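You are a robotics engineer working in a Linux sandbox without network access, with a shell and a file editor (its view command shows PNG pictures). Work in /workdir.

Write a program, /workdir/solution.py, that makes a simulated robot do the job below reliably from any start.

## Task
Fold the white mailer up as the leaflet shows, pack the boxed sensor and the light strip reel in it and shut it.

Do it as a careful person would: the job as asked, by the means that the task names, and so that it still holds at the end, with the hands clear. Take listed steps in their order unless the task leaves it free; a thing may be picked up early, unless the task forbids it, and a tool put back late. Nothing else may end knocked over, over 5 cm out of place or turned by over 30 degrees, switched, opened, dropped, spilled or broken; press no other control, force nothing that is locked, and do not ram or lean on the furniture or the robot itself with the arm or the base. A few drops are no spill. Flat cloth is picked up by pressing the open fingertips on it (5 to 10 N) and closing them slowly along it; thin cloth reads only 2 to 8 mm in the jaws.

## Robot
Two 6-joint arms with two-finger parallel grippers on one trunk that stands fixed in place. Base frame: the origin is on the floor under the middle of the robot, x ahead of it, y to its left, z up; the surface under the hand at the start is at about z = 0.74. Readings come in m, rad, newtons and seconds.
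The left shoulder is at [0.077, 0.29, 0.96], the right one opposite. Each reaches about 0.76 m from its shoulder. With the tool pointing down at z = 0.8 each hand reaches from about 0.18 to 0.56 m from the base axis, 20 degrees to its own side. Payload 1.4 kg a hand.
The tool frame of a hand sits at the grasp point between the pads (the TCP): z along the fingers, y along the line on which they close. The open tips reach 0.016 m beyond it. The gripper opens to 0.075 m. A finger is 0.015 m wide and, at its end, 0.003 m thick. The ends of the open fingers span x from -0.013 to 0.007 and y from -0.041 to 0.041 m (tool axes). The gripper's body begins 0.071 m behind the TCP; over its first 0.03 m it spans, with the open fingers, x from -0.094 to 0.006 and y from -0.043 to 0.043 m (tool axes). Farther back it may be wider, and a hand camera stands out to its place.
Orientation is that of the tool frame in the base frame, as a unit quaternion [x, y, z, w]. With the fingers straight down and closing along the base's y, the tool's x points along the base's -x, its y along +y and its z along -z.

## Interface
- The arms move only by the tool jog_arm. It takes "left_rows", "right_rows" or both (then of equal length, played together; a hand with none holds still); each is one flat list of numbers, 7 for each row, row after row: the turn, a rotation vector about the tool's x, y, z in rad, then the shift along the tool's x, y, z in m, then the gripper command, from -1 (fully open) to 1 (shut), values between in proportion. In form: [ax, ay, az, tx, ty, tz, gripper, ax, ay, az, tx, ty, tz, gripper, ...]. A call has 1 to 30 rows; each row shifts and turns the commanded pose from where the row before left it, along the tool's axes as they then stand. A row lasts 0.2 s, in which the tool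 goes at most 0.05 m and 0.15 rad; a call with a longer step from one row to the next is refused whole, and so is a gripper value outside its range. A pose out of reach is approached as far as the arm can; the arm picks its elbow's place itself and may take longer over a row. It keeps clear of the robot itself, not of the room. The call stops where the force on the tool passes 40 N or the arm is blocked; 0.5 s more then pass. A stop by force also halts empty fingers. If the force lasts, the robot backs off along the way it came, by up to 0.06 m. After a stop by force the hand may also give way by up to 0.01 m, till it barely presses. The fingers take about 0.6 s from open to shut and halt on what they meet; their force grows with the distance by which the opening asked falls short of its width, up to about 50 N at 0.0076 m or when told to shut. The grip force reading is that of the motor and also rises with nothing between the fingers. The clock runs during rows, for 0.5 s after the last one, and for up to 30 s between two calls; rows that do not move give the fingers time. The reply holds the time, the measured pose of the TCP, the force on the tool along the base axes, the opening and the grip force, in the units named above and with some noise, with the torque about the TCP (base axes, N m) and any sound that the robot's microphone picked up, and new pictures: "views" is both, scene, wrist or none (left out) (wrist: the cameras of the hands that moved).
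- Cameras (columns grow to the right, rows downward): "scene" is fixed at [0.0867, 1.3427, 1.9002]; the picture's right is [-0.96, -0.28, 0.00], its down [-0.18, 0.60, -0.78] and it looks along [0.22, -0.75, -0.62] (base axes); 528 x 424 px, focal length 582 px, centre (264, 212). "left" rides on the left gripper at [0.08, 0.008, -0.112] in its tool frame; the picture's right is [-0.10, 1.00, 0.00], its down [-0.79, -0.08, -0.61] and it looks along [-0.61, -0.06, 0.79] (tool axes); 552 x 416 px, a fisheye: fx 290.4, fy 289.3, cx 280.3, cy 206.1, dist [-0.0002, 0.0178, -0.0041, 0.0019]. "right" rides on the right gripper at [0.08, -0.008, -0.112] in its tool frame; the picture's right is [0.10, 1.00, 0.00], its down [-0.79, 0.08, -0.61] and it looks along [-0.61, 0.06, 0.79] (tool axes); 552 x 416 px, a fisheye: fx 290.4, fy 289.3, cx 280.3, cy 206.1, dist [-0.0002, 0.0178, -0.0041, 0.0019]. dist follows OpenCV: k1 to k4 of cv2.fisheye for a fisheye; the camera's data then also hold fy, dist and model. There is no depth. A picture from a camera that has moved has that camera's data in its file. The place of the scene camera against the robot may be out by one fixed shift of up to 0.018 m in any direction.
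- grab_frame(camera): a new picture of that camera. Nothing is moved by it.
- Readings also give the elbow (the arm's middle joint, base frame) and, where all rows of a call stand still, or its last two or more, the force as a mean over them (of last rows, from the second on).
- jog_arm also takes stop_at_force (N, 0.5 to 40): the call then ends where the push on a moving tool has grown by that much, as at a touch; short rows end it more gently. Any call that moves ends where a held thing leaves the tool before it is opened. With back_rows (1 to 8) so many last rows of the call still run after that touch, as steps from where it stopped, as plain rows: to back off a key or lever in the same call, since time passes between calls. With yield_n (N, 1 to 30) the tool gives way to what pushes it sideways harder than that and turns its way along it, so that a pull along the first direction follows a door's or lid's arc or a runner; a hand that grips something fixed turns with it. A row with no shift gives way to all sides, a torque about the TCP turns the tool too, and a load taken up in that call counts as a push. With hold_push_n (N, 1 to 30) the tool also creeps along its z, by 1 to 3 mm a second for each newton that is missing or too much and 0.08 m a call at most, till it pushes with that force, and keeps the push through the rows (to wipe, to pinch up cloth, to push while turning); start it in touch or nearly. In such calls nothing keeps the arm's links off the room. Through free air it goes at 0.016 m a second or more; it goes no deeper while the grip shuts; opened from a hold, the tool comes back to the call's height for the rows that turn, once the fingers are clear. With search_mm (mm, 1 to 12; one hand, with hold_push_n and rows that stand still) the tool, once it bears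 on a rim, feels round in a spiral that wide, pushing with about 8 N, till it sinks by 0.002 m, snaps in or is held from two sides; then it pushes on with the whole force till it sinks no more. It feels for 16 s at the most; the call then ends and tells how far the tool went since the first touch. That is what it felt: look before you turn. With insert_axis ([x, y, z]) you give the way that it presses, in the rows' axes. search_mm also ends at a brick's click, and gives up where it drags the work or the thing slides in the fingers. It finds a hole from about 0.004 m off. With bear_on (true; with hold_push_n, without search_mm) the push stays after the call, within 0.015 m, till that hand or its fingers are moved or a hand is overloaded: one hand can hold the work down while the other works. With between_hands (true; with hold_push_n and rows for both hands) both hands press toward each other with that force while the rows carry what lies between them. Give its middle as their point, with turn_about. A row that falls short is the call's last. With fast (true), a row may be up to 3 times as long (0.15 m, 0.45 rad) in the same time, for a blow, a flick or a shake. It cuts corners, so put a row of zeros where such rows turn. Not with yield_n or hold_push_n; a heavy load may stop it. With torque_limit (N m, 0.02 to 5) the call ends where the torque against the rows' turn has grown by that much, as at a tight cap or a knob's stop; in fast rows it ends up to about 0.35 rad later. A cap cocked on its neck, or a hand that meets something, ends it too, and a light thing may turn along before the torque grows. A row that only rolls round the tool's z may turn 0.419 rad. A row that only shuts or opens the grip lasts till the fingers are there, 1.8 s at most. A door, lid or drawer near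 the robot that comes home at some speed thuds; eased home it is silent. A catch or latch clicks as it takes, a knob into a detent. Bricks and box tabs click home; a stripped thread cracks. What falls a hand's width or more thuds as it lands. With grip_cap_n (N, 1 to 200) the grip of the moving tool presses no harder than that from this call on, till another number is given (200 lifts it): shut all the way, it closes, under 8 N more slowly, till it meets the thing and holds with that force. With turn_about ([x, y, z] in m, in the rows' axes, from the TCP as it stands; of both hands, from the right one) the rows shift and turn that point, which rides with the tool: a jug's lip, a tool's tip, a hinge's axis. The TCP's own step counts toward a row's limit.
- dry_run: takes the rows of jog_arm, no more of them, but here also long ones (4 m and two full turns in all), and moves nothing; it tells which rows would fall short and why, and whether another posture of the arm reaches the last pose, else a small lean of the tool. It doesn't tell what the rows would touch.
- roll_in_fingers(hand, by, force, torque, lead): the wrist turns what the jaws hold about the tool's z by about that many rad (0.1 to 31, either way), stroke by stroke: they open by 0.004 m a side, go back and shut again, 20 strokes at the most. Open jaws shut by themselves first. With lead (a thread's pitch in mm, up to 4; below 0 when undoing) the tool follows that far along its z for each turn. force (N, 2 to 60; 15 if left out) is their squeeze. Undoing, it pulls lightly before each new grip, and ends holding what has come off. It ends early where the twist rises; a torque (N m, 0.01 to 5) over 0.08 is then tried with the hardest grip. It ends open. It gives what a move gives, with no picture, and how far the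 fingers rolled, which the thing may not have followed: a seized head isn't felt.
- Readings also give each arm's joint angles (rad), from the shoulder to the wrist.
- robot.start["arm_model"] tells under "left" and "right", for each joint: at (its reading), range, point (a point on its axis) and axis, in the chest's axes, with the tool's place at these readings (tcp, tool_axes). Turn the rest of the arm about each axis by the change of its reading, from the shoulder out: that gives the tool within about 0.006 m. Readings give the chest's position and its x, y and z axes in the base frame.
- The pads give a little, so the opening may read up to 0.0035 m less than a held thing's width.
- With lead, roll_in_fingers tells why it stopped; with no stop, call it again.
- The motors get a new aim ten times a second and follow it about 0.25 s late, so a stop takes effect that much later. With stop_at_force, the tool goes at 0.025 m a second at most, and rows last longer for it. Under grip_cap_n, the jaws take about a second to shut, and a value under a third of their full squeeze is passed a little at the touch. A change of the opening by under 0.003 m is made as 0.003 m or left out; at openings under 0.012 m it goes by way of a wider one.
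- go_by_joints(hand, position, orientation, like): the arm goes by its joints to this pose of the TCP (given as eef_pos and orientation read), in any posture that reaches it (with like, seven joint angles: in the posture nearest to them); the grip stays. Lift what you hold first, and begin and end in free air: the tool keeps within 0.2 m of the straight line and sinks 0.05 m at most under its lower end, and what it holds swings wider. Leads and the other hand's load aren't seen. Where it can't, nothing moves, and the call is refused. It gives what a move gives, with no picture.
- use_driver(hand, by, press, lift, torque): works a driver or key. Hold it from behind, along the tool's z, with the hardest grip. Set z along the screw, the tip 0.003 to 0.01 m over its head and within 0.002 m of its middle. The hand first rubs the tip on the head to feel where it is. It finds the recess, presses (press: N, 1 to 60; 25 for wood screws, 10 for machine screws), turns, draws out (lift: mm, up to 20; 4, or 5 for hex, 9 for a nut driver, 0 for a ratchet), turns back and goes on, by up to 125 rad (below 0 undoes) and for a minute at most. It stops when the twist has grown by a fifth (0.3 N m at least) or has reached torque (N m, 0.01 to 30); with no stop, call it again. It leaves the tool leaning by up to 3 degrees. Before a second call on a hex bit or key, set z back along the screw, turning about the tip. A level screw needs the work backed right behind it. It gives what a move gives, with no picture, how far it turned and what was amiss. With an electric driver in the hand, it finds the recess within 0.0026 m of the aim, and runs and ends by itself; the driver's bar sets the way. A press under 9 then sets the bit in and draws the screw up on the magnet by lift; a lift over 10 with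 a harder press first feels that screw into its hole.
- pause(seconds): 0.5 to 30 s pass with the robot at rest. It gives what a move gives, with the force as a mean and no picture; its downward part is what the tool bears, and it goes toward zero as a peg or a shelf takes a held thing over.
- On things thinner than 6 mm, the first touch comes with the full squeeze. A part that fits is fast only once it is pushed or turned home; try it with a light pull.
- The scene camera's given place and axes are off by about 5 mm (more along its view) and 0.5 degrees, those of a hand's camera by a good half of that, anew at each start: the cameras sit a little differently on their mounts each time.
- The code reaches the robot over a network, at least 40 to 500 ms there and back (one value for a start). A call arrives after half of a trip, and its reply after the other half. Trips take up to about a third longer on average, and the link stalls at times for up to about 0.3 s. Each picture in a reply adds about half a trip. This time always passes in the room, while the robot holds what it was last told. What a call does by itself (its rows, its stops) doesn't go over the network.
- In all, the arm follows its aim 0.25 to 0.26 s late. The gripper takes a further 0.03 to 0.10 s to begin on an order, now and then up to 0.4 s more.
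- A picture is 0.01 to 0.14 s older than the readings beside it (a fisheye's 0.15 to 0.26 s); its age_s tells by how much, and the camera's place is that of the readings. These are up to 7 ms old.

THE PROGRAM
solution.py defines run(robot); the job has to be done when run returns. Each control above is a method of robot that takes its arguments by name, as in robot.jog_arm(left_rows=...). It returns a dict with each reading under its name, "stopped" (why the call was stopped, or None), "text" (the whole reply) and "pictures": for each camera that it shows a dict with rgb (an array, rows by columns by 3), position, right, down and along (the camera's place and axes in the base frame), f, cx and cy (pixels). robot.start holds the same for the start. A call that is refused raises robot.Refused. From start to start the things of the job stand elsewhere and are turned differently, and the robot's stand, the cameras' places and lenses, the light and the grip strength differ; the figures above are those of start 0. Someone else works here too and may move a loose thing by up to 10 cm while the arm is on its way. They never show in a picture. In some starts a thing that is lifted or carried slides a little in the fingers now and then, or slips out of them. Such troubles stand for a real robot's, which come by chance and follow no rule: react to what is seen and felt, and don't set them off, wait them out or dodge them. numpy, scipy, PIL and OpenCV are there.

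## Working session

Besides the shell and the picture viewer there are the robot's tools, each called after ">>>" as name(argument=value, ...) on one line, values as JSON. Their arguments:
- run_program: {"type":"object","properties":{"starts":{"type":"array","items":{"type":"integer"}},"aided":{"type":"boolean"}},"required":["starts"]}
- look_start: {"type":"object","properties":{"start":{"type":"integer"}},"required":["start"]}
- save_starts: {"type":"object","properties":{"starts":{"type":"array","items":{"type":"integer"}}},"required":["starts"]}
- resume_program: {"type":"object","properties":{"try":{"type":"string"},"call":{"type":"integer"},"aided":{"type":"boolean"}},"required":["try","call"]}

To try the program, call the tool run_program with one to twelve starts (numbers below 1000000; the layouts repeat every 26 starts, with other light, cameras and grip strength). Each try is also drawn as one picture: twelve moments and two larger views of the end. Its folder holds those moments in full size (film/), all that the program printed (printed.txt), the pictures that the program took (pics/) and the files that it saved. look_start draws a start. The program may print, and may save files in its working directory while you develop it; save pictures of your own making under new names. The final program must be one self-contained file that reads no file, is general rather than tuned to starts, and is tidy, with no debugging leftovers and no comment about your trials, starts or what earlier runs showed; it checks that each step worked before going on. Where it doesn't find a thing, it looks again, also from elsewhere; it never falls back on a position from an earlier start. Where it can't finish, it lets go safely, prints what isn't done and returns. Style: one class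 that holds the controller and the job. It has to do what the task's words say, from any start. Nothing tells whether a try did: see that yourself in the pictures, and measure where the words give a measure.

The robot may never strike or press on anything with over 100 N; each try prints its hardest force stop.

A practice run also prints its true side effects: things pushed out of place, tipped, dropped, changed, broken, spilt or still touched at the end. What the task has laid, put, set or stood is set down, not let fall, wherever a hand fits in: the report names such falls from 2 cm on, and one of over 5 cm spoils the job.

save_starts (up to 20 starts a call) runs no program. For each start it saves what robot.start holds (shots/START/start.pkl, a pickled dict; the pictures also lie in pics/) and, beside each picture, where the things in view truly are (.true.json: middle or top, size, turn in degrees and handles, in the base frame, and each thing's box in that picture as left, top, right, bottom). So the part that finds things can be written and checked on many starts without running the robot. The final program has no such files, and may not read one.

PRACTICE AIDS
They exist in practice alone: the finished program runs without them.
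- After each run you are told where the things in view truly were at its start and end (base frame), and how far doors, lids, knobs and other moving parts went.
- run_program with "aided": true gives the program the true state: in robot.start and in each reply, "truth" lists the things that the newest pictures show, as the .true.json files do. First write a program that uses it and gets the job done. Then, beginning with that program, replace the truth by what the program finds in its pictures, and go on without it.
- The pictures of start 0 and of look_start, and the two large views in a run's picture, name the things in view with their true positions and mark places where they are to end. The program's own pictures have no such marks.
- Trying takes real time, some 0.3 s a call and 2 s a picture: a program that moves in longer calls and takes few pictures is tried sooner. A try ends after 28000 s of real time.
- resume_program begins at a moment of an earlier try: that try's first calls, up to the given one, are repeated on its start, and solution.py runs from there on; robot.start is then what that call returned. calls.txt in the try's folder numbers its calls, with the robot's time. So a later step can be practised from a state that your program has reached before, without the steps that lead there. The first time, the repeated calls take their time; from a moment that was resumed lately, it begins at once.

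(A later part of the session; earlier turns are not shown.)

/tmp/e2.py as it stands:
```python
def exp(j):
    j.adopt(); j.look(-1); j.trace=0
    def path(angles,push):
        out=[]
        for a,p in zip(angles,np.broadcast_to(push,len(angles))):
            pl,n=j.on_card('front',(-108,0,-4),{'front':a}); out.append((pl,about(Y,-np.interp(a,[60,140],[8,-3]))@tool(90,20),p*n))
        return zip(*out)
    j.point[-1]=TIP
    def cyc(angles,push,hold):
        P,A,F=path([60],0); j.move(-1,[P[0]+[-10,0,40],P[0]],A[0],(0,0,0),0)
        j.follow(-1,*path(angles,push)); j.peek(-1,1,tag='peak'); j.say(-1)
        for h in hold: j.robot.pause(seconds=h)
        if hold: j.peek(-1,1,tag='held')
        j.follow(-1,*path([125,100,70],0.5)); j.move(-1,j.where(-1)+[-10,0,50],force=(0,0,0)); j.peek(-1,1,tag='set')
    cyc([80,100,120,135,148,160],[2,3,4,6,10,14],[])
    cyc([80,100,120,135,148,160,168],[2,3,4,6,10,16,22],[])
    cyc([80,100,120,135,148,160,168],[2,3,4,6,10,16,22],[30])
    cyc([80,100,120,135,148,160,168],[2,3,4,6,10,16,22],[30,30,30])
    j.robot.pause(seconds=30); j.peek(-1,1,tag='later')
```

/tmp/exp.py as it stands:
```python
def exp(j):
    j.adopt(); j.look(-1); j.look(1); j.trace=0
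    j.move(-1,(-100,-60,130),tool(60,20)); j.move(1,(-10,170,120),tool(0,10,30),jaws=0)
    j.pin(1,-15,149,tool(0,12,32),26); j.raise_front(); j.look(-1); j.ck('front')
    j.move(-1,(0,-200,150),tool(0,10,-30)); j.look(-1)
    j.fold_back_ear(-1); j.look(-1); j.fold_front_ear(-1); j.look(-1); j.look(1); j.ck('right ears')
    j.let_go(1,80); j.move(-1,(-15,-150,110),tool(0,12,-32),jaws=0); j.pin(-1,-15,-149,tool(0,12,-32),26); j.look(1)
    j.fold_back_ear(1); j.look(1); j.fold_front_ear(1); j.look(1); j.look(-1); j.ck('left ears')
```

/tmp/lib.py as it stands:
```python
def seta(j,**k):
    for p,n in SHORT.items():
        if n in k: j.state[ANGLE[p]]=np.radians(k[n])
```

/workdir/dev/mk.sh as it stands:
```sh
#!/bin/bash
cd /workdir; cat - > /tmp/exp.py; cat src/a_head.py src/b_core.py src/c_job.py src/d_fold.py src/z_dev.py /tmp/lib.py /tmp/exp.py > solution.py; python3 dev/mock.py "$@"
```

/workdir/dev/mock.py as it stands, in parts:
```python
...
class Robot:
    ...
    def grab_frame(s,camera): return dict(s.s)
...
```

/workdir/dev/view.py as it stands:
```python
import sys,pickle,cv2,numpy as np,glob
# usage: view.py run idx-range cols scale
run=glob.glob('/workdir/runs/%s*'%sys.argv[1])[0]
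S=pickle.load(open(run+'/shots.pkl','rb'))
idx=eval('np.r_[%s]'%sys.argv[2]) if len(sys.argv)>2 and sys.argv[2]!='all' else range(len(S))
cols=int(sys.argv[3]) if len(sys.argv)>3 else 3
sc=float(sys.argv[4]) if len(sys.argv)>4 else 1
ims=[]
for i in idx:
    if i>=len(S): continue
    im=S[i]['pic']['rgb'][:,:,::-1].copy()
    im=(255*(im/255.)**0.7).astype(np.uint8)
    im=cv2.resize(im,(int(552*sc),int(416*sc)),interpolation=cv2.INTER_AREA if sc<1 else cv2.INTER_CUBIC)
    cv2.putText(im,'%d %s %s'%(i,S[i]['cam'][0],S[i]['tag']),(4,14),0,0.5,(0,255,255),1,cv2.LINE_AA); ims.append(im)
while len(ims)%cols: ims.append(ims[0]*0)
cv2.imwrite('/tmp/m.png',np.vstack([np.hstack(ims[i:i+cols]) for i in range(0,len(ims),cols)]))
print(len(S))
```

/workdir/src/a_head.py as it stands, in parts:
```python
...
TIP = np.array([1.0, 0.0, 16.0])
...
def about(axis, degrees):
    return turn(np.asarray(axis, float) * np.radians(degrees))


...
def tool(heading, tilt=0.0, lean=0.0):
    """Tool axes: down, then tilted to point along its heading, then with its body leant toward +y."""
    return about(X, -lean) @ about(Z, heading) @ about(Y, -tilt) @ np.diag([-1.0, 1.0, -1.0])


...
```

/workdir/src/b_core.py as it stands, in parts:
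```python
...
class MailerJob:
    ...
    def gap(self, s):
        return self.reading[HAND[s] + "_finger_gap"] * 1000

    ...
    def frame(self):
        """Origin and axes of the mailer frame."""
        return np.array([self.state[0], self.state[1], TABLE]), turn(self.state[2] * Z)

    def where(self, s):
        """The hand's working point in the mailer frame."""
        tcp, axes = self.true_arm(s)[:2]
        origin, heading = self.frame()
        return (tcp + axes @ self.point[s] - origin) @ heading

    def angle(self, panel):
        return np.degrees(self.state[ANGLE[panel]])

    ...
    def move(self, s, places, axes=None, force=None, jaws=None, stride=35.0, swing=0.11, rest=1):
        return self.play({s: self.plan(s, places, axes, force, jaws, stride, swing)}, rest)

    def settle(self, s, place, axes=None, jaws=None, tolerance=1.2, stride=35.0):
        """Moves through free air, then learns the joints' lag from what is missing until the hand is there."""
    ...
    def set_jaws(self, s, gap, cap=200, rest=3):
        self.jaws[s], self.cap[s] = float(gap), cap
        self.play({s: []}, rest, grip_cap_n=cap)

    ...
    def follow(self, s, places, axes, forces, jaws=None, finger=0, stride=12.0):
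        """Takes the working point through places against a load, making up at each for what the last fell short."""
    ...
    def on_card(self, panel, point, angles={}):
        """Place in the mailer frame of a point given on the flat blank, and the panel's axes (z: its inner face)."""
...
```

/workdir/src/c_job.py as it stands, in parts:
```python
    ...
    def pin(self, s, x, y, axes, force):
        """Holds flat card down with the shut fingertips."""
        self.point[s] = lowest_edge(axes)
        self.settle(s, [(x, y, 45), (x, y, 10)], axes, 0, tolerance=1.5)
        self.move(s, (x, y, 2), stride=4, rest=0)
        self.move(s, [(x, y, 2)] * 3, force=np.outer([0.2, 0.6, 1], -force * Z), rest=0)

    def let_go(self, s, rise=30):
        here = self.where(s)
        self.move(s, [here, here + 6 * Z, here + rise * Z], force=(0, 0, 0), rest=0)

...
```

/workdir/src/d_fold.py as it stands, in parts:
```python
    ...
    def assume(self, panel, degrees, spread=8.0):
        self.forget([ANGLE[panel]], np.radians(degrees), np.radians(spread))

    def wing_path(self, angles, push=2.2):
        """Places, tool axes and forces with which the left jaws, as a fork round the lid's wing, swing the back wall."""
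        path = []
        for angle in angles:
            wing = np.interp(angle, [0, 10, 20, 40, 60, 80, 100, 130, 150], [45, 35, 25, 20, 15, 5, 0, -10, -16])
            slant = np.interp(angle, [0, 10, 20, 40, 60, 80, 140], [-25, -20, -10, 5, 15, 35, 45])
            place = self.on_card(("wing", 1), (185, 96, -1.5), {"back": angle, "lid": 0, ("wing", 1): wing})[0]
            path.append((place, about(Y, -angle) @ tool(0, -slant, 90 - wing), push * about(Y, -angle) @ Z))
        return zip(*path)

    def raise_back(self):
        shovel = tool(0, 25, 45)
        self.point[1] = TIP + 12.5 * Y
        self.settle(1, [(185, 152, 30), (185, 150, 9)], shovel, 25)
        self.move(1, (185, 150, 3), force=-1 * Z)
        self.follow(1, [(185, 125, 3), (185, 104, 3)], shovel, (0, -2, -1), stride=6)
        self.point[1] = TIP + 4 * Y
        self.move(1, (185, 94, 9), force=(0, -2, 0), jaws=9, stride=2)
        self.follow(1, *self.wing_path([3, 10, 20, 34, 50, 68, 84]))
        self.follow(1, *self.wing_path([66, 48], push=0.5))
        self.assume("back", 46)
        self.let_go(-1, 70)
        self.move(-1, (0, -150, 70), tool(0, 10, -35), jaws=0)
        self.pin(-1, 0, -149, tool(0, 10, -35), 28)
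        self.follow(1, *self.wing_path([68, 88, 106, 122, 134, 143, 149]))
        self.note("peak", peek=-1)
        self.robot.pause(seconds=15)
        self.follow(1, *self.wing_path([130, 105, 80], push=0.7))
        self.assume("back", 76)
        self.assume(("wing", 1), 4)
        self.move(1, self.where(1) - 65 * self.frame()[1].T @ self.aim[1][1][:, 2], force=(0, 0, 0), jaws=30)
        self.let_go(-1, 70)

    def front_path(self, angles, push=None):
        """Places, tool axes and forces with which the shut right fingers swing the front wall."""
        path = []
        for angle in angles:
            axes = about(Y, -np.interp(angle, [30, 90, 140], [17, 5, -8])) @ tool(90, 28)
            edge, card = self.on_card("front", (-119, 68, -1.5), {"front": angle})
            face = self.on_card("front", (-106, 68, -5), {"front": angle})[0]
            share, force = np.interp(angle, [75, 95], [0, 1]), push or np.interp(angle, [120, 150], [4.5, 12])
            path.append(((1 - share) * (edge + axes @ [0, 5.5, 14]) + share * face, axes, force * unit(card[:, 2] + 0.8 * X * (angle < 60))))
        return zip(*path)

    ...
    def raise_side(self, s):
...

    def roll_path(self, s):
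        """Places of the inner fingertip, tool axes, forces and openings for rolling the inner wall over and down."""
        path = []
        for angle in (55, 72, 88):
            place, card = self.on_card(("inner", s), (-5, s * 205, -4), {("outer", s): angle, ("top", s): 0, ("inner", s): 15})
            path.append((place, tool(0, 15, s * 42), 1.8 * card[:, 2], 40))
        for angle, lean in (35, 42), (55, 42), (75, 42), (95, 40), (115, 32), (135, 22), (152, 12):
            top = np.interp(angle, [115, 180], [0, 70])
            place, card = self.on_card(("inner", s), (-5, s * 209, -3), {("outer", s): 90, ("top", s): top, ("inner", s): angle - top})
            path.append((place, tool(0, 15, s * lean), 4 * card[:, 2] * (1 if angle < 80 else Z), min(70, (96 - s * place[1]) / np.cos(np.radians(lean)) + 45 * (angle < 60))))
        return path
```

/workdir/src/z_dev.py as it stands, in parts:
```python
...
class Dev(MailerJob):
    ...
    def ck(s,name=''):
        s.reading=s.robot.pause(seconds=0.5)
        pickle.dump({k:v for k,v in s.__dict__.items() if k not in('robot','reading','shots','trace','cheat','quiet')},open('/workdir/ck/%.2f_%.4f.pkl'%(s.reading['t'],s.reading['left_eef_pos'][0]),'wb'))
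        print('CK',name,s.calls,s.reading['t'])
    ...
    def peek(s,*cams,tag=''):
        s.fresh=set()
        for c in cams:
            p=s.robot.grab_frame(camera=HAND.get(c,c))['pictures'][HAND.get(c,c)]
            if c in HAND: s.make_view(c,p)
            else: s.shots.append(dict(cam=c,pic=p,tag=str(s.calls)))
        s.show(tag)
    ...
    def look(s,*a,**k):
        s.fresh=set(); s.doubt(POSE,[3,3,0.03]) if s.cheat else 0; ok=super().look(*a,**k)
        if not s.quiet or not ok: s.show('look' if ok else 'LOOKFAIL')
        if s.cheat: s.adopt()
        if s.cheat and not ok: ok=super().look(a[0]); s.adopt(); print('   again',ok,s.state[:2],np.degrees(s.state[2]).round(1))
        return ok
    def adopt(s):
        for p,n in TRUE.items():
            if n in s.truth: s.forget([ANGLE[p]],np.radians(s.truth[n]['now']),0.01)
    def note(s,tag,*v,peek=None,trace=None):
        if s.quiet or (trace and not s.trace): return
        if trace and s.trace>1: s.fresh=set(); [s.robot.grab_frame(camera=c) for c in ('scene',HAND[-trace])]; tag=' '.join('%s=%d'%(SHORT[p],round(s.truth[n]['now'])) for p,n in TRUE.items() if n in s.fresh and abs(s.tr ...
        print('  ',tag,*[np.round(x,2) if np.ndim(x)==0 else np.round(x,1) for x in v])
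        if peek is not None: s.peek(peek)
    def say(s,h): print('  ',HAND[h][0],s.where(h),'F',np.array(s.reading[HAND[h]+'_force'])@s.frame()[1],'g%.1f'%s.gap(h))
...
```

```bash
cd /workdir; python3 - <<'E'
d=open('src/d_fold.py').read()
d=d.replace('''def wing_path(self, angles, push=2.2):
        """Places, tool axes and forces with which the left jaws, as a fork round the lid's wing''','''def wing_path(self, s, angles, push=2.2):
        """Places, tool axes and forces with which the jaws, as a fork round a wing of the lid''')
d=d.replace('''self.on_card(("wing", 1), (185, 96, -1.5), {"back": angle, "lid": 0, ("wing", 1): wing})[0]
            path.append((place, about(Y, -angle) @ tool(0, -slant, 90 - wing)''','''self.on_card(("wing", s), (185, s * 96, -1.5), {"back": angle, "lid": 0, ("wing", s): wing})[0]
            path.append((place, about(Y, -angle) @ tool(0, -slant, s * (90 - wing))''')
d=d.replace("self.wing_path([","self.wing_path(1, [")
d=d.replace('''    def front_path(''','''    def right_back(self, s):
        """Nudges the back wall upright."""
        places, axes, forces = self.wing_path(s, [self.angle("back"), 84, 98, 106], 1.5)
        self.point[s] = TIP + s * 15 * Y
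        self.move(s, [places[0] - 80 * axes[0][:, 2] + 12 * X, places[0] + 12 * X], axes[0], (0, 0, 0), 45)
        self.follow(s, places[1:], axes[1:], forces[1:], 30)
        self.note("peak", peek=s)
        self.follow(s, *self.wing_path(s, [90, 72], 0.2))
        self.assume("back", 78)
        self.move(s, self.where(s) - 75 * self.frame()[1].T @ self.aim[s][1][:, 2], force=(0, 0, 0))

    def front_path(''')
open('src/d_fold.py','w').write(d)
E
cat >> /tmp/lib.py <<'E'
def roll(j,s):
    P,A,F,G=zip(*j.roll_path(s)); j.point[s]=TIP-s*20*Y
    p0=j.on_card(('inner',s),(-5,s*205,-20))[0]
    j.move(s,[p0-60*A[0][:,2]+[0,s*15,-10],p0],A[0],jaws=40)
    j.follow(s,P,A,F,G,finger=-s); j.peek(s,-s)
E
dev/mk.sh ck396.6 <<'E'
def exp(j):
    j.adopt(); j.look(1); j.trace=0
    j.move(1,(-5,240,100),tool(0,15,45)); j.raise_side(1); j.look(1)
    j.let_go(-1,70); j.move(-1,(-5,-240,100),tool(0,15,-45)); j.move(1,(-15,45,130),tool(0,20,10),jaws=0); j.look(-1); j.pin(1,-15,45,tool(0,20,10),25)
    j.raise_side(-1); j.look(-1); j.ck('raised')
    j.right_back(-1); j.look(-1); j.ck('nudged')
    s=-1; j.trace=2; roll(j,s); j.ck('rolled')
    j.point[s]=TIP+s*5*Y; j.move(s,(-5,s*95,22),tool(0,15,0),(0,0,-2),jaws=10,stride=2); j.say(s); j.peek(1,-1)
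    j.set_jaws(s,0,25,5); j.say(s); j.peek(1,-1); j.ck('squeezed')
    for f in (8,16,24):
        j.move(s,j.where(s),force=-f*Z); j.say(s); j.peek(s)
    j.set_jaws(s,40); j.let_go(s,100); j.peek(1,-1)
E
```

```text
3:raise_side l Li=1
4:pin l Lfe=5 cmdtrunk=4
5:raise_side r Ri=1
6:right_back r Rw=1
7:roll r Ri=1
11: r Rfe=1
mock t=88
```

>>> resume_program(try="045_start11", call=289, aided=true)

```text
start 11: the program ran to its end; ended at 495 s after 109 calls; force stops 0; side effects: kit mailer is still touched; picture: runs/046_start11/film.png
truly, at the start (base frame, m): white mailer middle [0.413, 0.002, 0.741], turned -74.0 degrees; boxed sensor middle [0.352, 0.436, 0.749], turned -175.0 degrees; white mailer inside top [0.417, 0.003, 0.743], turned -74.0 degrees; light strip reel middle [0.461, -0.386, 0.748], turned -156.0 degrees; white mailer right front ear middle [0.36, -0.132, 0.741], turned to -0.0 degrees (shut 90.0, open 0.0); white mailer right outer wall middle [0.447, -0.118, 0.741], turned to -0.0 degrees (shut 90.0, open 0.0); white mailer right wall top middle [0.456, -0.152, 0.741], turned to 0.0 degrees (shut 90.0, open 0.0); white mailer right inner wall middle [0.465, -0.185, 0.741], turned to 0.0 degrees (shut 90.0, open 0.0); white mailer left inner wall middle [0.361, 0.189, 0.741], turned to 0.0 degrees (shut 90.0, open 0.0); white mailer left wall top middle [0.37, 0.156, 0.741], turned to 0.0 degrees (shut 90.0, open 0.0); white mailer front wall middle [0.329, -0.021, 0.741], turned to 0.0 degrees (shut 90.0, open 0.0); white mailer left outer wall middle [0.379, 0.123, 0.741], turned to -0.0 degrees (shut 90.0, open 0.0); white mailer left front ear middle [0.299, 0.09, 0.741], turned to -0.0 degrees (shut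 90.0, open 0.0); white mailer left back ear middle [0.466, 0.136, 0.741], turned to 0.0 degrees (shut 90.0, open 0.0); white mailer right back ear middle [0.527, -0.085, 0.741], turned to 0.0 degrees (shut 90.0, open 0.0); white mailer back wall middle [0.498, 0.026, 0.741], turned to -0.0 degrees (shut 90.0, open 0.0)
truly, at the end (base frame, m): white mailer middle [0.376, 0.0, 0.741], turned -84.0 degrees; boxed sensor middle [0.352, 0.436, 0.749], turned -175.0 degrees; white mailer inside top [0.38, 0.001, 0.743], turned -84.0 degrees; light strip reel middle [0.461, -0.386, 0.748], turned -156.0 degrees; white mailer left front ear middle [0.327, 0.088, 0.777], turned to 84.6 degrees (shut 90.0, open 0.0); white mailer front wall middle [0.312, -0.006, 0.772], turned to 75.5 degrees (shut 90.0, open 0.0); white mailer left outer wall middle [0.364, 0.118, 0.761], turned to 37.0 degrees (shut 90.0, open 0.0); white mailer right inner wall middle [0.387, -0.115, 0.82], turned to 65.5 degrees (shut 90.0, open 0.0); white mailer left back ear middle [0.415, 0.098, 0.78], turned to 80.8 degrees (shut 90.0, open 0.0); white mailer left wall top middle [0.362, 0.146, 0.782], turned to 0.5 degrees (shut 90.0, open 0.0); white mailer back wall middle [0.447, 0.007, 0.77], turned to 62.6 degrees (shut 90.0, open 0.0); white mailer right wall top middle [0.389, -0.134, 0.794], turned to 13.6 degrees (shut 90.0, open 0.0); white mailer right front ear middle [0.345, -0.095, 0.777], turned to 85.2 degrees (shut 90.0, open 0.0); white mailer left inner wall middle [0.36, 0.166, 0.809], turned to 18.6 degrees (shut 90.0, open 0.0); white mailer right outer wall middle [0.387, -0.113, 0.766], turned to 50.9 degrees (shut 90.0, open 0.0); white mailer right back ear middle [0.435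, -0.093, 0.779], turned to 70.5 degrees (shut 90.0, open 0.0)
truly, parts that move: white mailer right front ear turns from 90 (shut) to 0 (open) degrees: -0 at the start, -7.2 to 156.1 on the way, 85.2 at the end; white mailer right outer wall turns from 90 (shut) to 0 (open) degrees: -0 at the start, -0.1 to 91.1 on the way, 50.9 at the end; white mailer right wall top turns from 90 (shut) to 0 (open) degrees: 0 at the start, 0 to 29.5 on the way, 13.6 at the end; white mailer right inner wall turns from 90 (shut) to 0 (open) degrees: 0 at the start, 0 to 118.8 on the way, 65.5 at the end; white mailer left inner wall turns from 90 (shut) to 0 (open) degrees: 0 at the start, 0 to 29.2 on the way, 18.6 at the end; white mailer left wall top turns from 90 (shut) to 0 (open) degrees: 0 at the start, 0 to 4.5 on the way, 0.5 at the end; white mailer front wall turns from 90 (shut) to 0 (open) degrees: 0 at the start, 0 to 140.9 on the way, 75.5 at the end; white mailer left outer wall turns from 90 (shut) to 0 (open) degrees: -0 at the start, -0.1 to 82 on the way, 37 at the end
Ri=21(21) | 370 2 6.3 d [ 6.1 -2.5] -1.3 
CK raised 335 448.6
   peak
  #6  F=76 B=60 Lfe=85 Lbe=81 Lo=37 Rfe=85 Rbe=70 Ro=40 Rt=1 Ri=21 Rw=-2 | 370 2 6.3 d [ 6.1 -2.5] -0.3 
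  #7 LOOKFAIL F=76 B=60 Lfe=85 Lbe=81 Lo=37 Li=19 Rfe=85 Rbe=70 Rt=1 Ri=21 Rw=-2 | 370 2 6.3 d [ 6.1 -2.5] -0.3 
   again False [369.9   2.5] 6.3
CK nudged 346 462.1
   Ro=54 [  -5.  -151.4   96.8] [-0.1 -3.4 -3.2] [0.  1.7 0.6]
   Rbe=76 Ro=67 Ri=24 [  -5.  -121.   109.6] [ 0.8 -1.  -1.8] [-0.1  1.2 -0.2]
   Rbe=84 Ro=80 Rt=4 Ri=28 [ -5.  -90.1 113.1] [0.8 0.  2.5] [ 0.1  1.2 -1.1]
   Rfe=88 Rbe=87 Ro=86 Rt=8 Ri=37 [ -5.  -69.3 110.7] [ 1.3 -1.6  2. ] [-0.   2.3 -2.4]
   Rfe=90 Rbe=90 Ro=90 Rt=10 Ri=44 [ -5.  -57.3 100.2] [0.8 2.2 2.1] [-0.1  0.5 -2.7]
   Rfe=92 Rbe=92 Ro=91 Rt=14 Ri=62 [ -5.  -49.6  86.2] [0.6 4.6 3.3] [-0.  -0.3 -3.2]
   Rfe=93 Rbe=92 Ro=91 Rt=14 Ri=91 [ -5.  -47.2  70.4] [0.5 4.9 5.7] [ 0.1 -0.2 -3.4]
   Rfe=89 Rbe=89 Ro=89 Rt=11 Ri=106 [ -5.  -50.3  54.7] [-0.9 -1.4  0.5] [ 0.1  0.4 -2.4]
   Rfe=90 Rbe=90 Ro=90 Rt=10 Ri=118 [ -5.  -56.1  40.6] [-1.4 -2.5 -4.8] [-0.2 -0.2 -1. ]
   Rfe=90 Rbe=90 Ro=90 Rt=20 Ri=116 [ -5.  -64.6  30.7] [ -2.   -4.3 -10.6] [ 0.   0.  -1.2]
  #10  F=76 B=61 Lfe=85 Lbe=81 Lo=37 Li=19 Rfe=90 Rbe=90 Ro=90 Rt=21 Ri=115 | 370 2 6.3 d [ 6.1 -2.5] -0.3 
CK rolled 380 480.7
   r [ -2.9 -82.7  36.6] F [-2.6 -3.5  8. ] g30.2
  #12  F=76 B=62 Lfe=85 Lbe=81 Lo=37 Li=19 Rfe=91 Rbe=90 Ro=90 Rt=28 Ri=114 | 370 2 6.3 d [ 6.1 -2.5] -0.3 
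   r [ -2.7 -82.8  37.3] F [-3.5 -2.9  9.3] g31.1
  #14  F=76 B=62 Lfe=85 Lbe=81 Lo=37 Li=19 Rfe=91 Rbe=90 Ro=90 Rt=29 Ri=112 | 370 2 6.3 d [ 6.1 -2.5] -0.3 
CK squeezed 387 485.9
   r [ -3.9 -82.3  38.6] F [-1.4 -3.7  1.6] g32.2
  #15  F=76 B=62 Lfe=85 Lbe=81 Lo=37 Li=19 Rfe=91 Rbe=90 Ro=90 Rt=28 Ri=111 | 370 2 6.3 d [ 6.1 -2.5] -0.3 
   r [ -4.  -82.3  38.5] F [ 2.3 -1.7  9.6] g32.0
  #16  F=76 B=62 Lfe=85 Lbe=81 Lo=37 Li=19 Rfe=91 Rbe=90 Ro=90 Rt=28 Ri=112 | 370 2 6.3 d [ 6.1 -2.5] -0.3 
   r [ -5.4 -82.8  37.6] F [ 3.5 -2.7 17. ] g32.0
  #17  F=76 B=62 Lfe=85 Lbe=81 Lo=37 Li=19 Rfe=91 Rbe=90 Ro=90 Rt=28 Ri=112 | 370 2 6.3 d [ 6.1 -2.5] -0.3 
   !! 395 ['stopped in row 6 (right hand): the held thing left the tool; the commanded pose is now the measured one']
   !! 396 ["left hand out of reach, approached as far as the arm can: row 3 (row 3: the arm would meet the robot's body; short by 0.007 m and 0.017 rad)"]
  #19  F=76 B=63 Lfe=85 Lbe=81 Lo=37 Li=19 Rfe=85 Rbe=70 Ro=51 Rt=14 Ri=66 | 370 2 6.3 d [ 6.1 -2.5] -0.3
```

```bash
cd /workdir; head -12 runs/046_start11/printed.txt | cut -c1-220; python3 dev/view.py 046 5,6,7,13,14,17 3 0.8
```

```text
  #0 look F=76(78) B=64(63) Lfe=85(85) Lbe=81(81) Lt=1(1) Li=20(20) Lw=3(3) Rfe=85(85) Rbe=70(71) Rt=1(1) Ri=20(21) | 375 -1 5.5 d [0.7 0.8] -0.5 
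   peak
  #1  F=76 B=64 Lfe=87 Lbe=85 Lo=81 Li=16 Lw=3 Rfe=85 Rbe=70 Ro=8 Rt=2 Ri=20 | 375 -1 5.5 d [ 0.7 -0.2] -0.5 tilt 8
  #2 look F=76(77) B=64(64) Lfe=85(85) Lbe=81(81) Lo=37(38) Li=19(17) Rfe=85(85) Rbe=70(70) Rt=2(1) Ri=20(21) | 373 2 5.0 d [ 2.9 -2.4] 0.0 
  #3 look F=76(76) B=64(64) Lfe=85(85) Lbe=81(81) Lo=37(37) Li=19(19) Lw=3(3) Rfe=85(85) Rt=1(2) Ri=20(20) | 376 3 6.1 d [ 0.3 -3.4] -1.1 
   peak
  #4  F=76 B=64 Lfe=85 Lbe=81 Lo=37 Rfe=89 Rbe=88 Ro=87 Rt=1 Ri=18 | 376 3 6.1 d [ 0.3 -3.4] -1.1 
  #5 look F=76(77) B=64(64) Lfe=85(85) Lbe=81(81) Lo=37(37) Li=19(19) Rfe=85(85) Ro=40(40) Rt=1(1) Ri=21(21) | 370 2 6.3 d [ 6.1 -2.5] -1.3 
CK raised 335 448.6
   peak
  #6  F=76 B=60 Lfe=85 Lbe=81 Lo=37 Rfe=85 Rbe=70 Ro=40 Rt=1 Ri=21 Rw=-2 | 370 2 6.3 d [ 6.1 -2.5] -0.3 
  #7 LOOKFAIL F=76 B=60 Lfe=85 Lbe=81 Lo=37 Li=19 Rfe=85 Rbe=70 Rt=1 Ri=21 Rw=-2 | 370 2 6.3 d [ 6.1 -2.5] -0.3 
20
```

View /tmp/m.png

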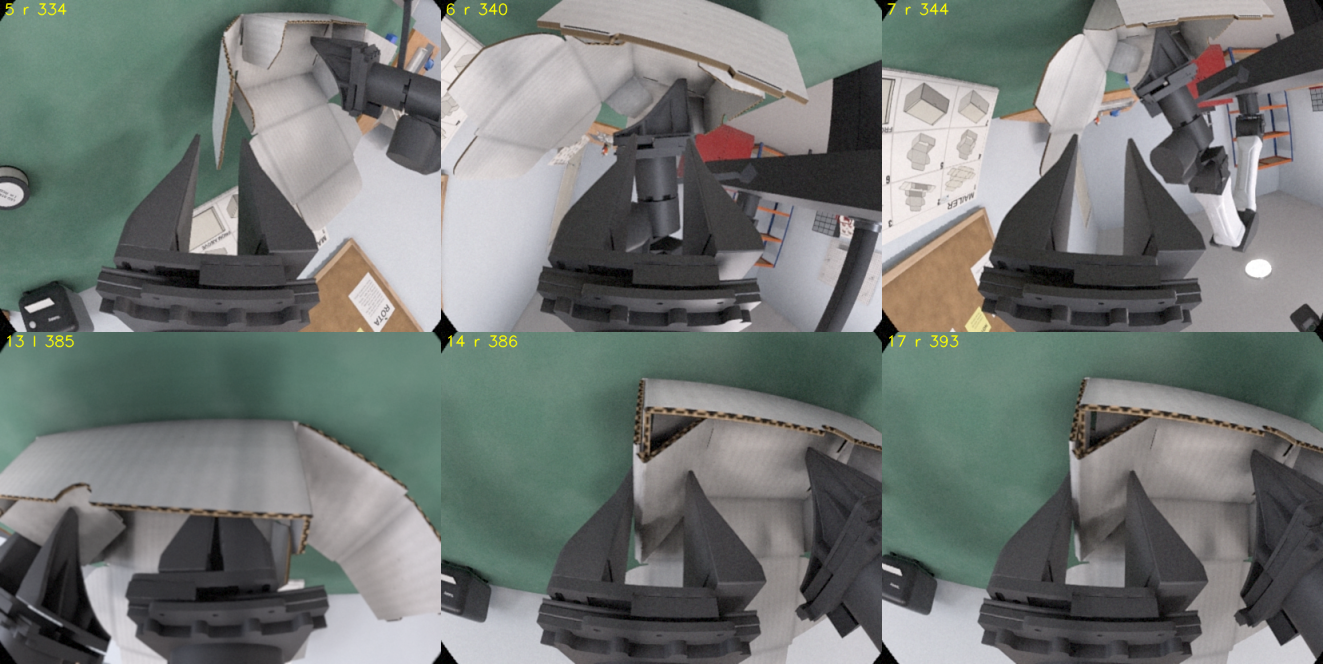

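```bash
cd /workdir; python3 - <<'E'
d=open('src/d_fold.py').read()
a=d.index('    def right_back'); z=d.index('    def front_path')
d=d[:a]+'''    def right_back(self, s):
        """Nudges the back wall upright with a finger behind the lid's wing."""
        path = []
        for angle in (self.angle("back") - 16, 78, 92, 104, 88, 68):
            place, card = self.on_card("lid", (170, s * 80, -5), {"back": angle, "lid": 0})
            path.append((place, card @ tool(0, -30, s * 90), 2 * card[:, 2] * (angle in (92, 104))))
        places, axes, forces = zip(*path)
        self.point[s] = TIP
        self.move(s, [places[0] - 90 * axes[0][:, 2] + s * 20 * Y, places[0]], axes[0], (0, 0, 0), 0)
        self.move(s, places[1:4], axes[1:4], forces[1:4], stride=12, rest=3)
        self.note("peak", peek=s)
        self.move(s, places[4:], axes[4:], forces[4:], stride=12, rest=0)
        self.assume("back", 78)
        self.move(s, places[-1] - 90 * axes[-1][:, 2] + s * 20 * Y)

'''+d[z:]
open('src/d_fold.py','w').write(d)
E
dev/mk.sh ck448.6 <<'E'
def exp(j):
    j.adopt()
    j.right_back(-1); j.look(-1); j.ck('nudged')
    s=-1; j.move(s,(0,-240,140),tool(0,15,-45)); j.look(-1); j.trace=2; roll(j,s); j.ck('rolled')
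    j.point[s]=TIP+s*5*Y; j.move(s,(-5,s*95,22),tool(0,15,0),(0,0,-2),jaws=10,stride=2); j.say(s); j.peek(1,-1)
    j.set_jaws(s,0,25,5); j.say(s); j.peek(1,-1); j.ck('squeezed')
    for f in (8,16,24):
        j.move(s,j.where(s),force=-f*Z); j.say(s); j.peek(s)
    j.set_jaws(s,40); j.let_go(s,100); j.peek(1,-1)
E
```

```text
3:right_back r ik=-121 cmdik=-10 Rw=0
4: r ik=-48 cmdik=-10
4:roll r Ri=0
8: r Rfe=1
mock t=41
```

```bash
cd /workdir; sed -i 's/card @ tool(0, -30, s \* 90)/card @ tool(0, -np.interp(angle, [45, 80], [5, 35]), s * 85)/' src/d_fold.py; cp /tmp/exp.py /tmp/e2.py; dev/mk.sh ck448.6 < /tmp/e2.py
```

```text
3:right_back r ik=-69 cmdik=-10 Rw=0
4: r ik=-8 cmdik=0
4:roll r Ri=0
8: r Rfe=1
mock t=40
```

```bash
cd /workdir; python3 - <<'E'
d=open('src/d_fold.py').read()
a=d.index('    def right_back'); z=d.index('    def front_path')
d=d[:a]+'''    def hold_by_ear(self, s):
        """Takes a back ear and presses it onto the floor, which holds the mailer with its back wall upright."""
        def place(wall, ear):
            return self.on_card(("back ear", s), (88, s * 127, 0), {"back": wall, ("back ear", s): ear})[0]

        wall = self.angle("back")
        start, axes = place(wall, self.angle(("back ear", s))), tool(0, np.interp(wall, [62, 92], [22, 38]))
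        self.point[s] = TIP
        self.move(s, start - 70 * axes[:, 2], axes, (0, 0, 0), 34)
        self.settle(s, start, tolerance=2.5)
        self.set_jaws(s, 0, 35, 5)
        self.note("gap", self.gap(s))
        self.move(s, [place(80, 88), place(92, 88), place(92, 88)], tool(0, 38), [-2 * X, -2 * X - 4 * Z, -2 * X - 14 * Z], stride=8)
        self.assume("back", 91, 1)
        self.assume(("back ear", s), 88, 3)

'''+d[z:]
open('src/d_fold.py','w').write(d)
E
dev/mk.sh ck448.6 <<'E'
def exp(j):
    j.adopt(); j.let_go(1,90); j.move(1,(-10,90,140),tool(0,20)); j.look(1)
    j.hold_by_ear(1); j.look(-1); j.ck('held')
    s=-1; j.move(s,(0,-240,140),tool(0,15,-45)); j.look(-1); j.trace=2; roll(j,s); j.ck('rolled')
    j.point[s]=TIP+s*5*Y; j.move(s,(-5,s*95,22),tool(0,15,0),(0,0,-2),jaws=10,stride=2); j.say(s); j.peek(1,-1)
    j.set_jaws(s,0,25,5); j.say(s); j.peek(1,-1); j.ck('squeezed')
    for f in (8,16,24):
        j.move(s,j.where(s),force=-f*Z); j.say(s); j.peek(s)
    j.set_jaws(s,40); j.let_go(s,100); j.peek(1,-1)
E
```

```text
2:let_go l Lfe=4
3:hold_by_ear l cmdtrunk=0
4:roll r Ri=0 Rw=1 LID=2 TUCK=4
5: r Rw=1 LID=1 TUCK=4
8: r Rw=1 Rfe=1 LID=1
9:let_go r Rw=1 LID=1 TUCK=3
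mock t=35
```

>>> resume_program(try="046_start11", call=335, aided=true)

```text
start 11: the program ran to its end; ended at 495 s after 67 calls; force stops 0; side effects: kit mailer left front ear is still touched; kit mailer left back ear is still touched; picture: runs/047_start11/film.png
truly, at the start (base frame, m): white mailer middle [0.413, 0.002, 0.741], turned -74.0 degrees; boxed sensor middle [0.352, 0.436, 0.749], turned -175.0 degrees; white mailer inside top [0.417, 0.003, 0.743], turned -74.0 degrees; light strip reel middle [0.461, -0.386, 0.748], turned -156.0 degrees; white mailer right front ear middle [0.36, -0.132, 0.741], turned to -0.0 degrees (shut 90.0, open 0.0); white mailer right outer wall middle [0.447, -0.118, 0.741], turned to -0.0 degrees (shut 90.0, open 0.0); white mailer right wall top middle [0.456, -0.152, 0.741], turned to 0.0 degrees (shut 90.0, open 0.0); white mailer right inner wall middle [0.465, -0.185, 0.741], turned to 0.0 degrees (shut 90.0, open 0.0); white mailer left inner wall middle [0.361, 0.189, 0.741], turned to 0.0 degrees (shut 90.0, open 0.0); white mailer left wall top middle [0.37, 0.156, 0.741], turned to 0.0 degrees (shut 90.0, open 0.0); white mailer front wall middle [0.329, -0.021, 0.741], turned to 0.0 degrees (shut 90.0, open 0.0); white mailer left outer wall middle [0.379, 0.123, 0.741], turned to -0.0 degrees (shut 90.0, open 0.0); white mailer left front ear middle [0.299, 0.09, 0.741], turned to -0.0 degrees (shut 90.0, open 0.0); white mailer left back ear middle [0.466, 0.136, 0.741], turned to 0.0 degrees (shut 90.0, open 0.0); white mailer right back ear middle [0.527, -0.085, 0.741], turned to 0.0 degrees (shut 90.0, open 0.0); white mailer back wall middle [0.498, 0.026, 0.741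], turned to -0.0 degrees (shut 90.0, open 0.0)
truly, at the end (base frame, m): white mailer middle [0.373, 0.001, 0.741], turned -82.0 degrees; boxed sensor middle [0.352, 0.436, 0.749], turned -175.0 degrees; white mailer inside top [0.377, 0.001, 0.743], turned -82.0 degrees; light strip reel middle [0.461, -0.386, 0.748], turned -156.0 degrees; white mailer left back ear middle [0.39, 0.095, 0.771], turned to 87.7 degrees (shut 90.0, open 0.0); white mailer left outer wall middle [0.356, 0.118, 0.76], turned to 35.8 degrees (shut 90.0, open 0.0); white mailer left front ear middle [0.319, 0.086, 0.777], turned to 84.3 degrees (shut 90.0, open 0.0); white mailer left wall top middle [0.352, 0.146, 0.78], turned to 0.5 degrees (shut 90.0, open 0.0); white mailer left inner wall middle [0.35, 0.167, 0.808], turned to 18.6 degrees (shut 90.0, open 0.0); white mailer right lid wing middle [0.44, -0.096, 0.86], turned to -1.3 degrees (shut 90.0, open 0.0); white mailer right front ear middle [0.345, -0.096, 0.777], turned to 85.2 degrees (shut 90.0, open 0.0); white mailer left lid wing middle [0.41, 0.112, 0.86], turned to 3.4 degrees (shut 90.0, open 0.0); white mailer back wall middle [0.427, 0.008, 0.773], turned to 92.2 degrees (shut 90.0, open 0.0); white mailer right back ear middle [0.418, -0.092, 0.771], turned to 70.6 degrees (shut 90.0, open 0.0); white mailer front wall middle [0.308, -0.008, 0.771], turned to 73.7 degrees (shut 90.0, open 0.0); white mailer right outer wall middle [0.39, -0.123, 0.742], turned to 1.2 degrees (shut 90.0, open 0.0)
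truly, parts that move: white mailer right front ear turns from 90 (shut) to 0 (open) degrees: -0 at the start, -0 to 88.6 on the way, 85.2 at the end; white mailer right outer wall turns from 90 (shut) to 0 (open) degrees: -0 at the start, -0.1 to 87.1 on the way, 1.2 at the end; white mailer right wall top turns from 90 (shut) to 0 (open) degrees: 0 at the start, -1.2 to 14.8 on the way, -0.3 at the end; white mailer right inner wall turns from 90 (shut) to 0 (open) degrees: 0 at the start, 0 to 80.8 on the way, 34.4 at the end; white mailer left inner wall turns from 90 (shut) to 0 (open) degrees: 0 at the start, 0 to 29.2 on the way, 18.6 at the end; white mailer left wall top turns from 90 (shut) to 0 (open) degrees: 0 at the start, 0 to 4.5 on the way, 0.5 at the end; white mailer front wall turns from 90 (shut) to 0 (open) degrees: 0 at the start, 0 to 76.3 on the way, 73.7 at the end; white mailer left outer wall turns from 90 (shut) to 0 (open) degrees: -0 at the start, -0 to 82 on the way, 35.8 at the end
  #0 look F=76(77) B=64(64) Lfe=85(85) Lbe=81(81) Lo=37(38) Li=19(19) Lw=3(3) Rfe=85(85) Ro=40(41) Rt=1(1) Ri=21(21) | 375 4 5.5 d [ 0.7 -3.9] -0.5 
   gap 2.2
   !! 345 ["left hand out of reach, approached as far as the arm can: row 7 (row 7: the arm would meet the robot's body; short by 0.005 m and 0.017 rad)"]
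  #1 LOOKFAIL F=76 B=85 Lfe=84 Lbe=88 Lo=36 Li=19 Lw=3 Rt=1 Ri=21 | 375 4 5.5 d [-4.3 -2.9] 2.5 
   again False [375.3   3.9] 5.5
CK held 348 464.2
  #3 LOOKFAIL F=76 B=86 Lfe=84 Lbe=89 Lo=36 Li=19 Lw=3 Rt=1 Ri=21 | 375 4 5.5 d [-4.3 -2.9] 2.5 
   again False [375.3   3.9] 5.5
   Ro=22 Rt=7 Ri=34 [  -5.  -151.4   96.8] [-0.5 -1.7 -1.8] [0.  1.7 0.6]
   Rbe=74 Ro=25 Rt=15 Ri=52 [  -5.  -121.   109.6] [-0.3  3.8  3.9] [-0.1  1.5 -0.1]
   Rbe=75 Ro=26 Ri=37 [ -5.  -90.1 113.1] [-0.4  1.8 -3.1] [-0.1  2.  -0.1]
   Rbe=75 Ro=26 Ri=37 [ -5.  -69.3 110.7] [ 9.2 -2.3  4.1] [ 0.3  4.6 -3.1]
   Rbe=75 Ro=26 Ri=37 [ -5.  -57.3 100.2] [2.2 3.  4.9] [ 1.   2.8 -3.3]
   Rbe=75 Ro=26 Ri=37 [ -5.  -49.6  86.2] [1.3 4.5 7.6] [ 1.1  1.9 -3.4]
   Rbe=75 Ro=26 Ri=35 [ -5.  -47.2  70.4] [2.2 4.6 6.9] [ 0.9  1.1 -2.4]
   Rbe=75 Ro=26 Ri=35 [ -5.  -50.3  54.7] [-3.2 -2.5 -0.9] [ 0.9  1.5 -1.2]
   Rbe=77 Ro=30 Ri=35 [ -5.  -56.1  40.6] [-3.5 -3.8 -4. ] [0.4 0.7 0.1]
   Rbe=80 Ro=30 Ri=35 [ -5.  -64.6  30.7] [-4.1 -3.8 -6.3] [0.3 0.4 0.7]
  #6  F=74 B=87 Lfe=84 Lbe=89 Lo=36 Li=19 Lw=3 Rfe=85 Rbe=80 Ro=30 Rt=-1 Ri=35 | 375 4 5.5 d [-3.3 -2.9] 2.5 
CK rolled 385 482.3
   r [ -6.8 -99.7  22.8] F [-1.8 -2.1  1. ] g9.5
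  #8  F=74 B=88 Lfe=84 Lbe=88 Lo=36 Li=19 Lw=3 Rfe=85 Rbe=81 Ro=28 Rt=-1 Ri=35 | 375 4 5.5 d [-2.3 -2.9] 2.5 
   r [ -6.1 -97.1  23.1] F [-2.  -1.8  1. ] g2.3
  #10  F=73 B=88 Lfe=84 Lbe=88 Lo=36 Li=19 Lw=3 Rfe=86 Rbe=82 Ro=30 Rt=-1 Ri=35 | 375 4 5.5 d [-2.3 -2.9] 2.5 
CK squeezed 392 487.7
   r [ -5.5 -98.1  22.5] F [2.  1.5 4.1] g2.3
  #11  F=73 B=88 Lfe=84 Lbe=88 Lo=36 Li=19 Lw=3 Rfe=86 Rbe=82 Ro=30 Rt=-1 Ri=35 | 375 4 5.5 d [-2.3 -2.9] 2.5 
   r [ -6.3 -98.8  22.6] F [-1.2  0.1 18.9] g2.3
  #12  F=74 B=88 Lfe=84 Lbe=88 Lo=36 Li=19 Lw=3 Rfe=86 Rbe=82 Ro=30 Rt=-1 Ri=35 | 375 4 5.5 d [-2.3 -2.9] 2.5 
   r [ -7.2 -99.8  20.7] F [ 0.5  0.9 20.4] g2.3
  #13  F=74 B=89 Lfe=84 Lbe=88 Lo=36 Li=19 Lw=3 Rfe=86 Rbe=81 Ro=30 Rt=-1 Ri=35 | 375 4 5.5 d [-2.3 -2.9] 2.5 
  #15  F=74 B=92 Lfe=84 Lbe=88 Lo=36 Li=19 Lw=3 Rfe=85 Rbe=71 Ro=1 Rw=-1 | 375 4 5.5 d [-2.3 -2.9] 2.5
```

```bash
cd /workdir; python3 dev/view.py 047 1,3,5,6 2 0.9; ls runs/047_start11/pics | head -40
```

```text
16
386_left.json
386_left.png
395_right.json
395_right.png
396_right.json
396_right.png
399_right.json
399_right.png
400_right.json
400_right.png
403_scene.json
403_scene.png
404_left.json
404_left.png
406_scene.json
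406_scene.png
407_left.json
407_left.png
409_scene.json
409_scene.png
410_left.json
410_left.png
412_scene.json
412_scene.png
413_left.json
413_left.png
415_scene.json
415_scene.png
416_left.json
416_left.png
418_scene.json
418_scene.png
419_left.json
419_left.png
421_scene.json
421_scene.png
422_left.json
422_left.png
424_scene.json
424_scene.png
```

View /tmp/m.png

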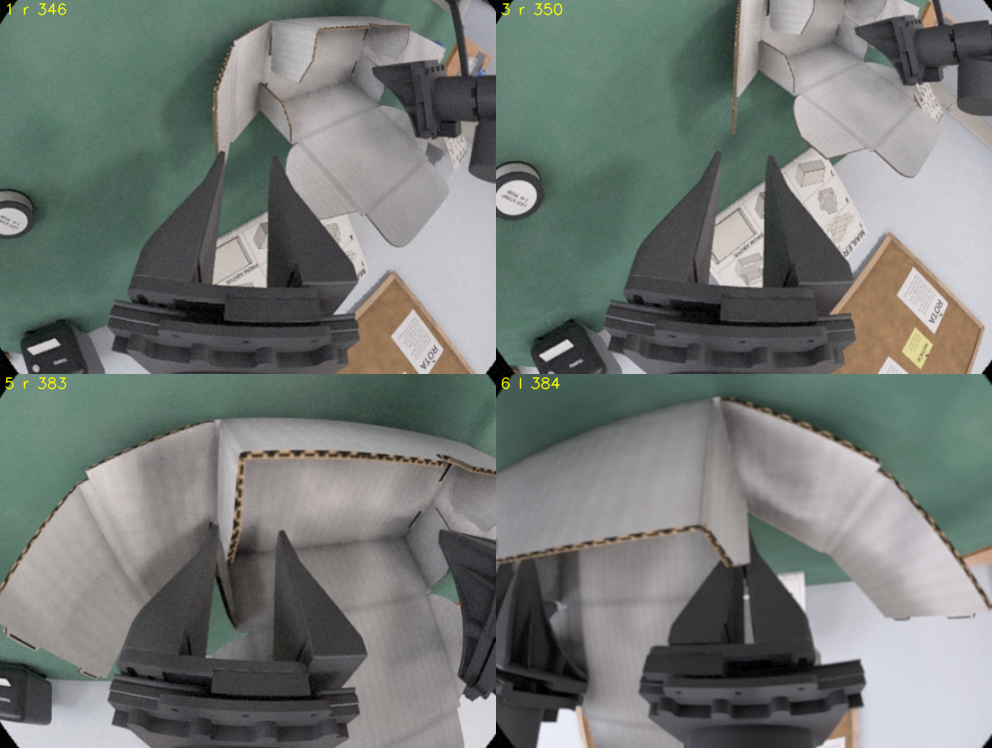

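```bash
cd /workdir; python3 - <<'E'
d=open('src/d_fold.py').read()
a=d.index('    def roll_path')
d=d[:a]+'''    def roll_path(self, s):
        """Places of the inner fingertip, tool axes, forces and openings for rolling the inner wall over and down."""
        path = []
        for outer, along, lean in (self.angle(("outer", s)), 190, 68), (56, 190, 68), (72, 192, 62), (88, 198, 54):
            place, card = self.on_card(("inner", s), (-5, s * along, -4 if path else -24), {("outer", s): outer, ("top", s): 0, ("inner", s): 18})
            path.append((place, tool(0, 15, s * lean), 1.8 * card[:, 2] * bool(path), 0))
        for angle, lean, gap in (35, 46, 10), (55, 42, 45), (75, 42, 62), (95, 40, 64), (115, 32, 54), (135, 22, 43), (152, 12, 32):
            top = np.interp(angle, [115, 180], [0, 70])
            place, card = self.on_card(("inner", s), (-5, s * 207, -3), {("outer", s): 90, ("top", s): top, ("inner", s): angle - top})
            path.append((place, tool(0, 15, s * lean), 4 * (card[:, 2] if angle < 80 else -Z), gap))
        return zip(*path)
'''
open('src/d_fold.py','w').write(d)
l=open('/tmp/lib.py').read()
l=l[:l.index('def roll')]+'''def cheatpose(j):
    j.robot.grab_frame(camera='scene'); m=j.truth['white mailer']; j.state[:3]=m['centre'][0]*1000,m['centre'][1]*1000+3,np.radians(m['yaw']+90); j.adopt()
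def roll(j,s):
    P,A,F,G=j.roll_path(s); j.point[s]=TIP
    j.move(s,[(-5,s*250,j.where(s)[2]),P[0]-50*A[0][:,2],P[0]],A[0],jaws=0)
    j.follow(s,P[1:],A[1:],F[1:],G[1:],finger=-s); j.peek(s,-s)
'''
open('/tmp/lib.py','w').write(l)
E
dev/mk.sh ck464.2 <<'E'
def exp(j):
    if 'MOCK' not in globals(): cheatpose(j)
    s=-1; j.trace=2; roll(j,s); j.ck('rolled')
    j.point[s]=TIP+s*5*Y; j.move(s,(-5,s*95,22),tool(0,15,0),(0,0,-2),jaws=10,stride=2); j.say(s); j.peek(1,-1)
    j.set_jaws(s,0,25,5); j.say(s); j.peek(1,-1); j.ck('squeezed')
    for f in (8,16,24):
        j.move(s,j.where(s),force=-f*Z); j.say(s); j.peek(s)
    j.set_jaws(s,40); j.let_go(s,100); j.peek(1,-1)
E
```

```text
3:roll r Ri=1 Rw=1 LID=1
4: r Rw=1 LID=1
7: r Rw=1 Rfe=1 LID=1
8:let_go r Rw=1 LID=1 TUCK=2
mock t=25
```

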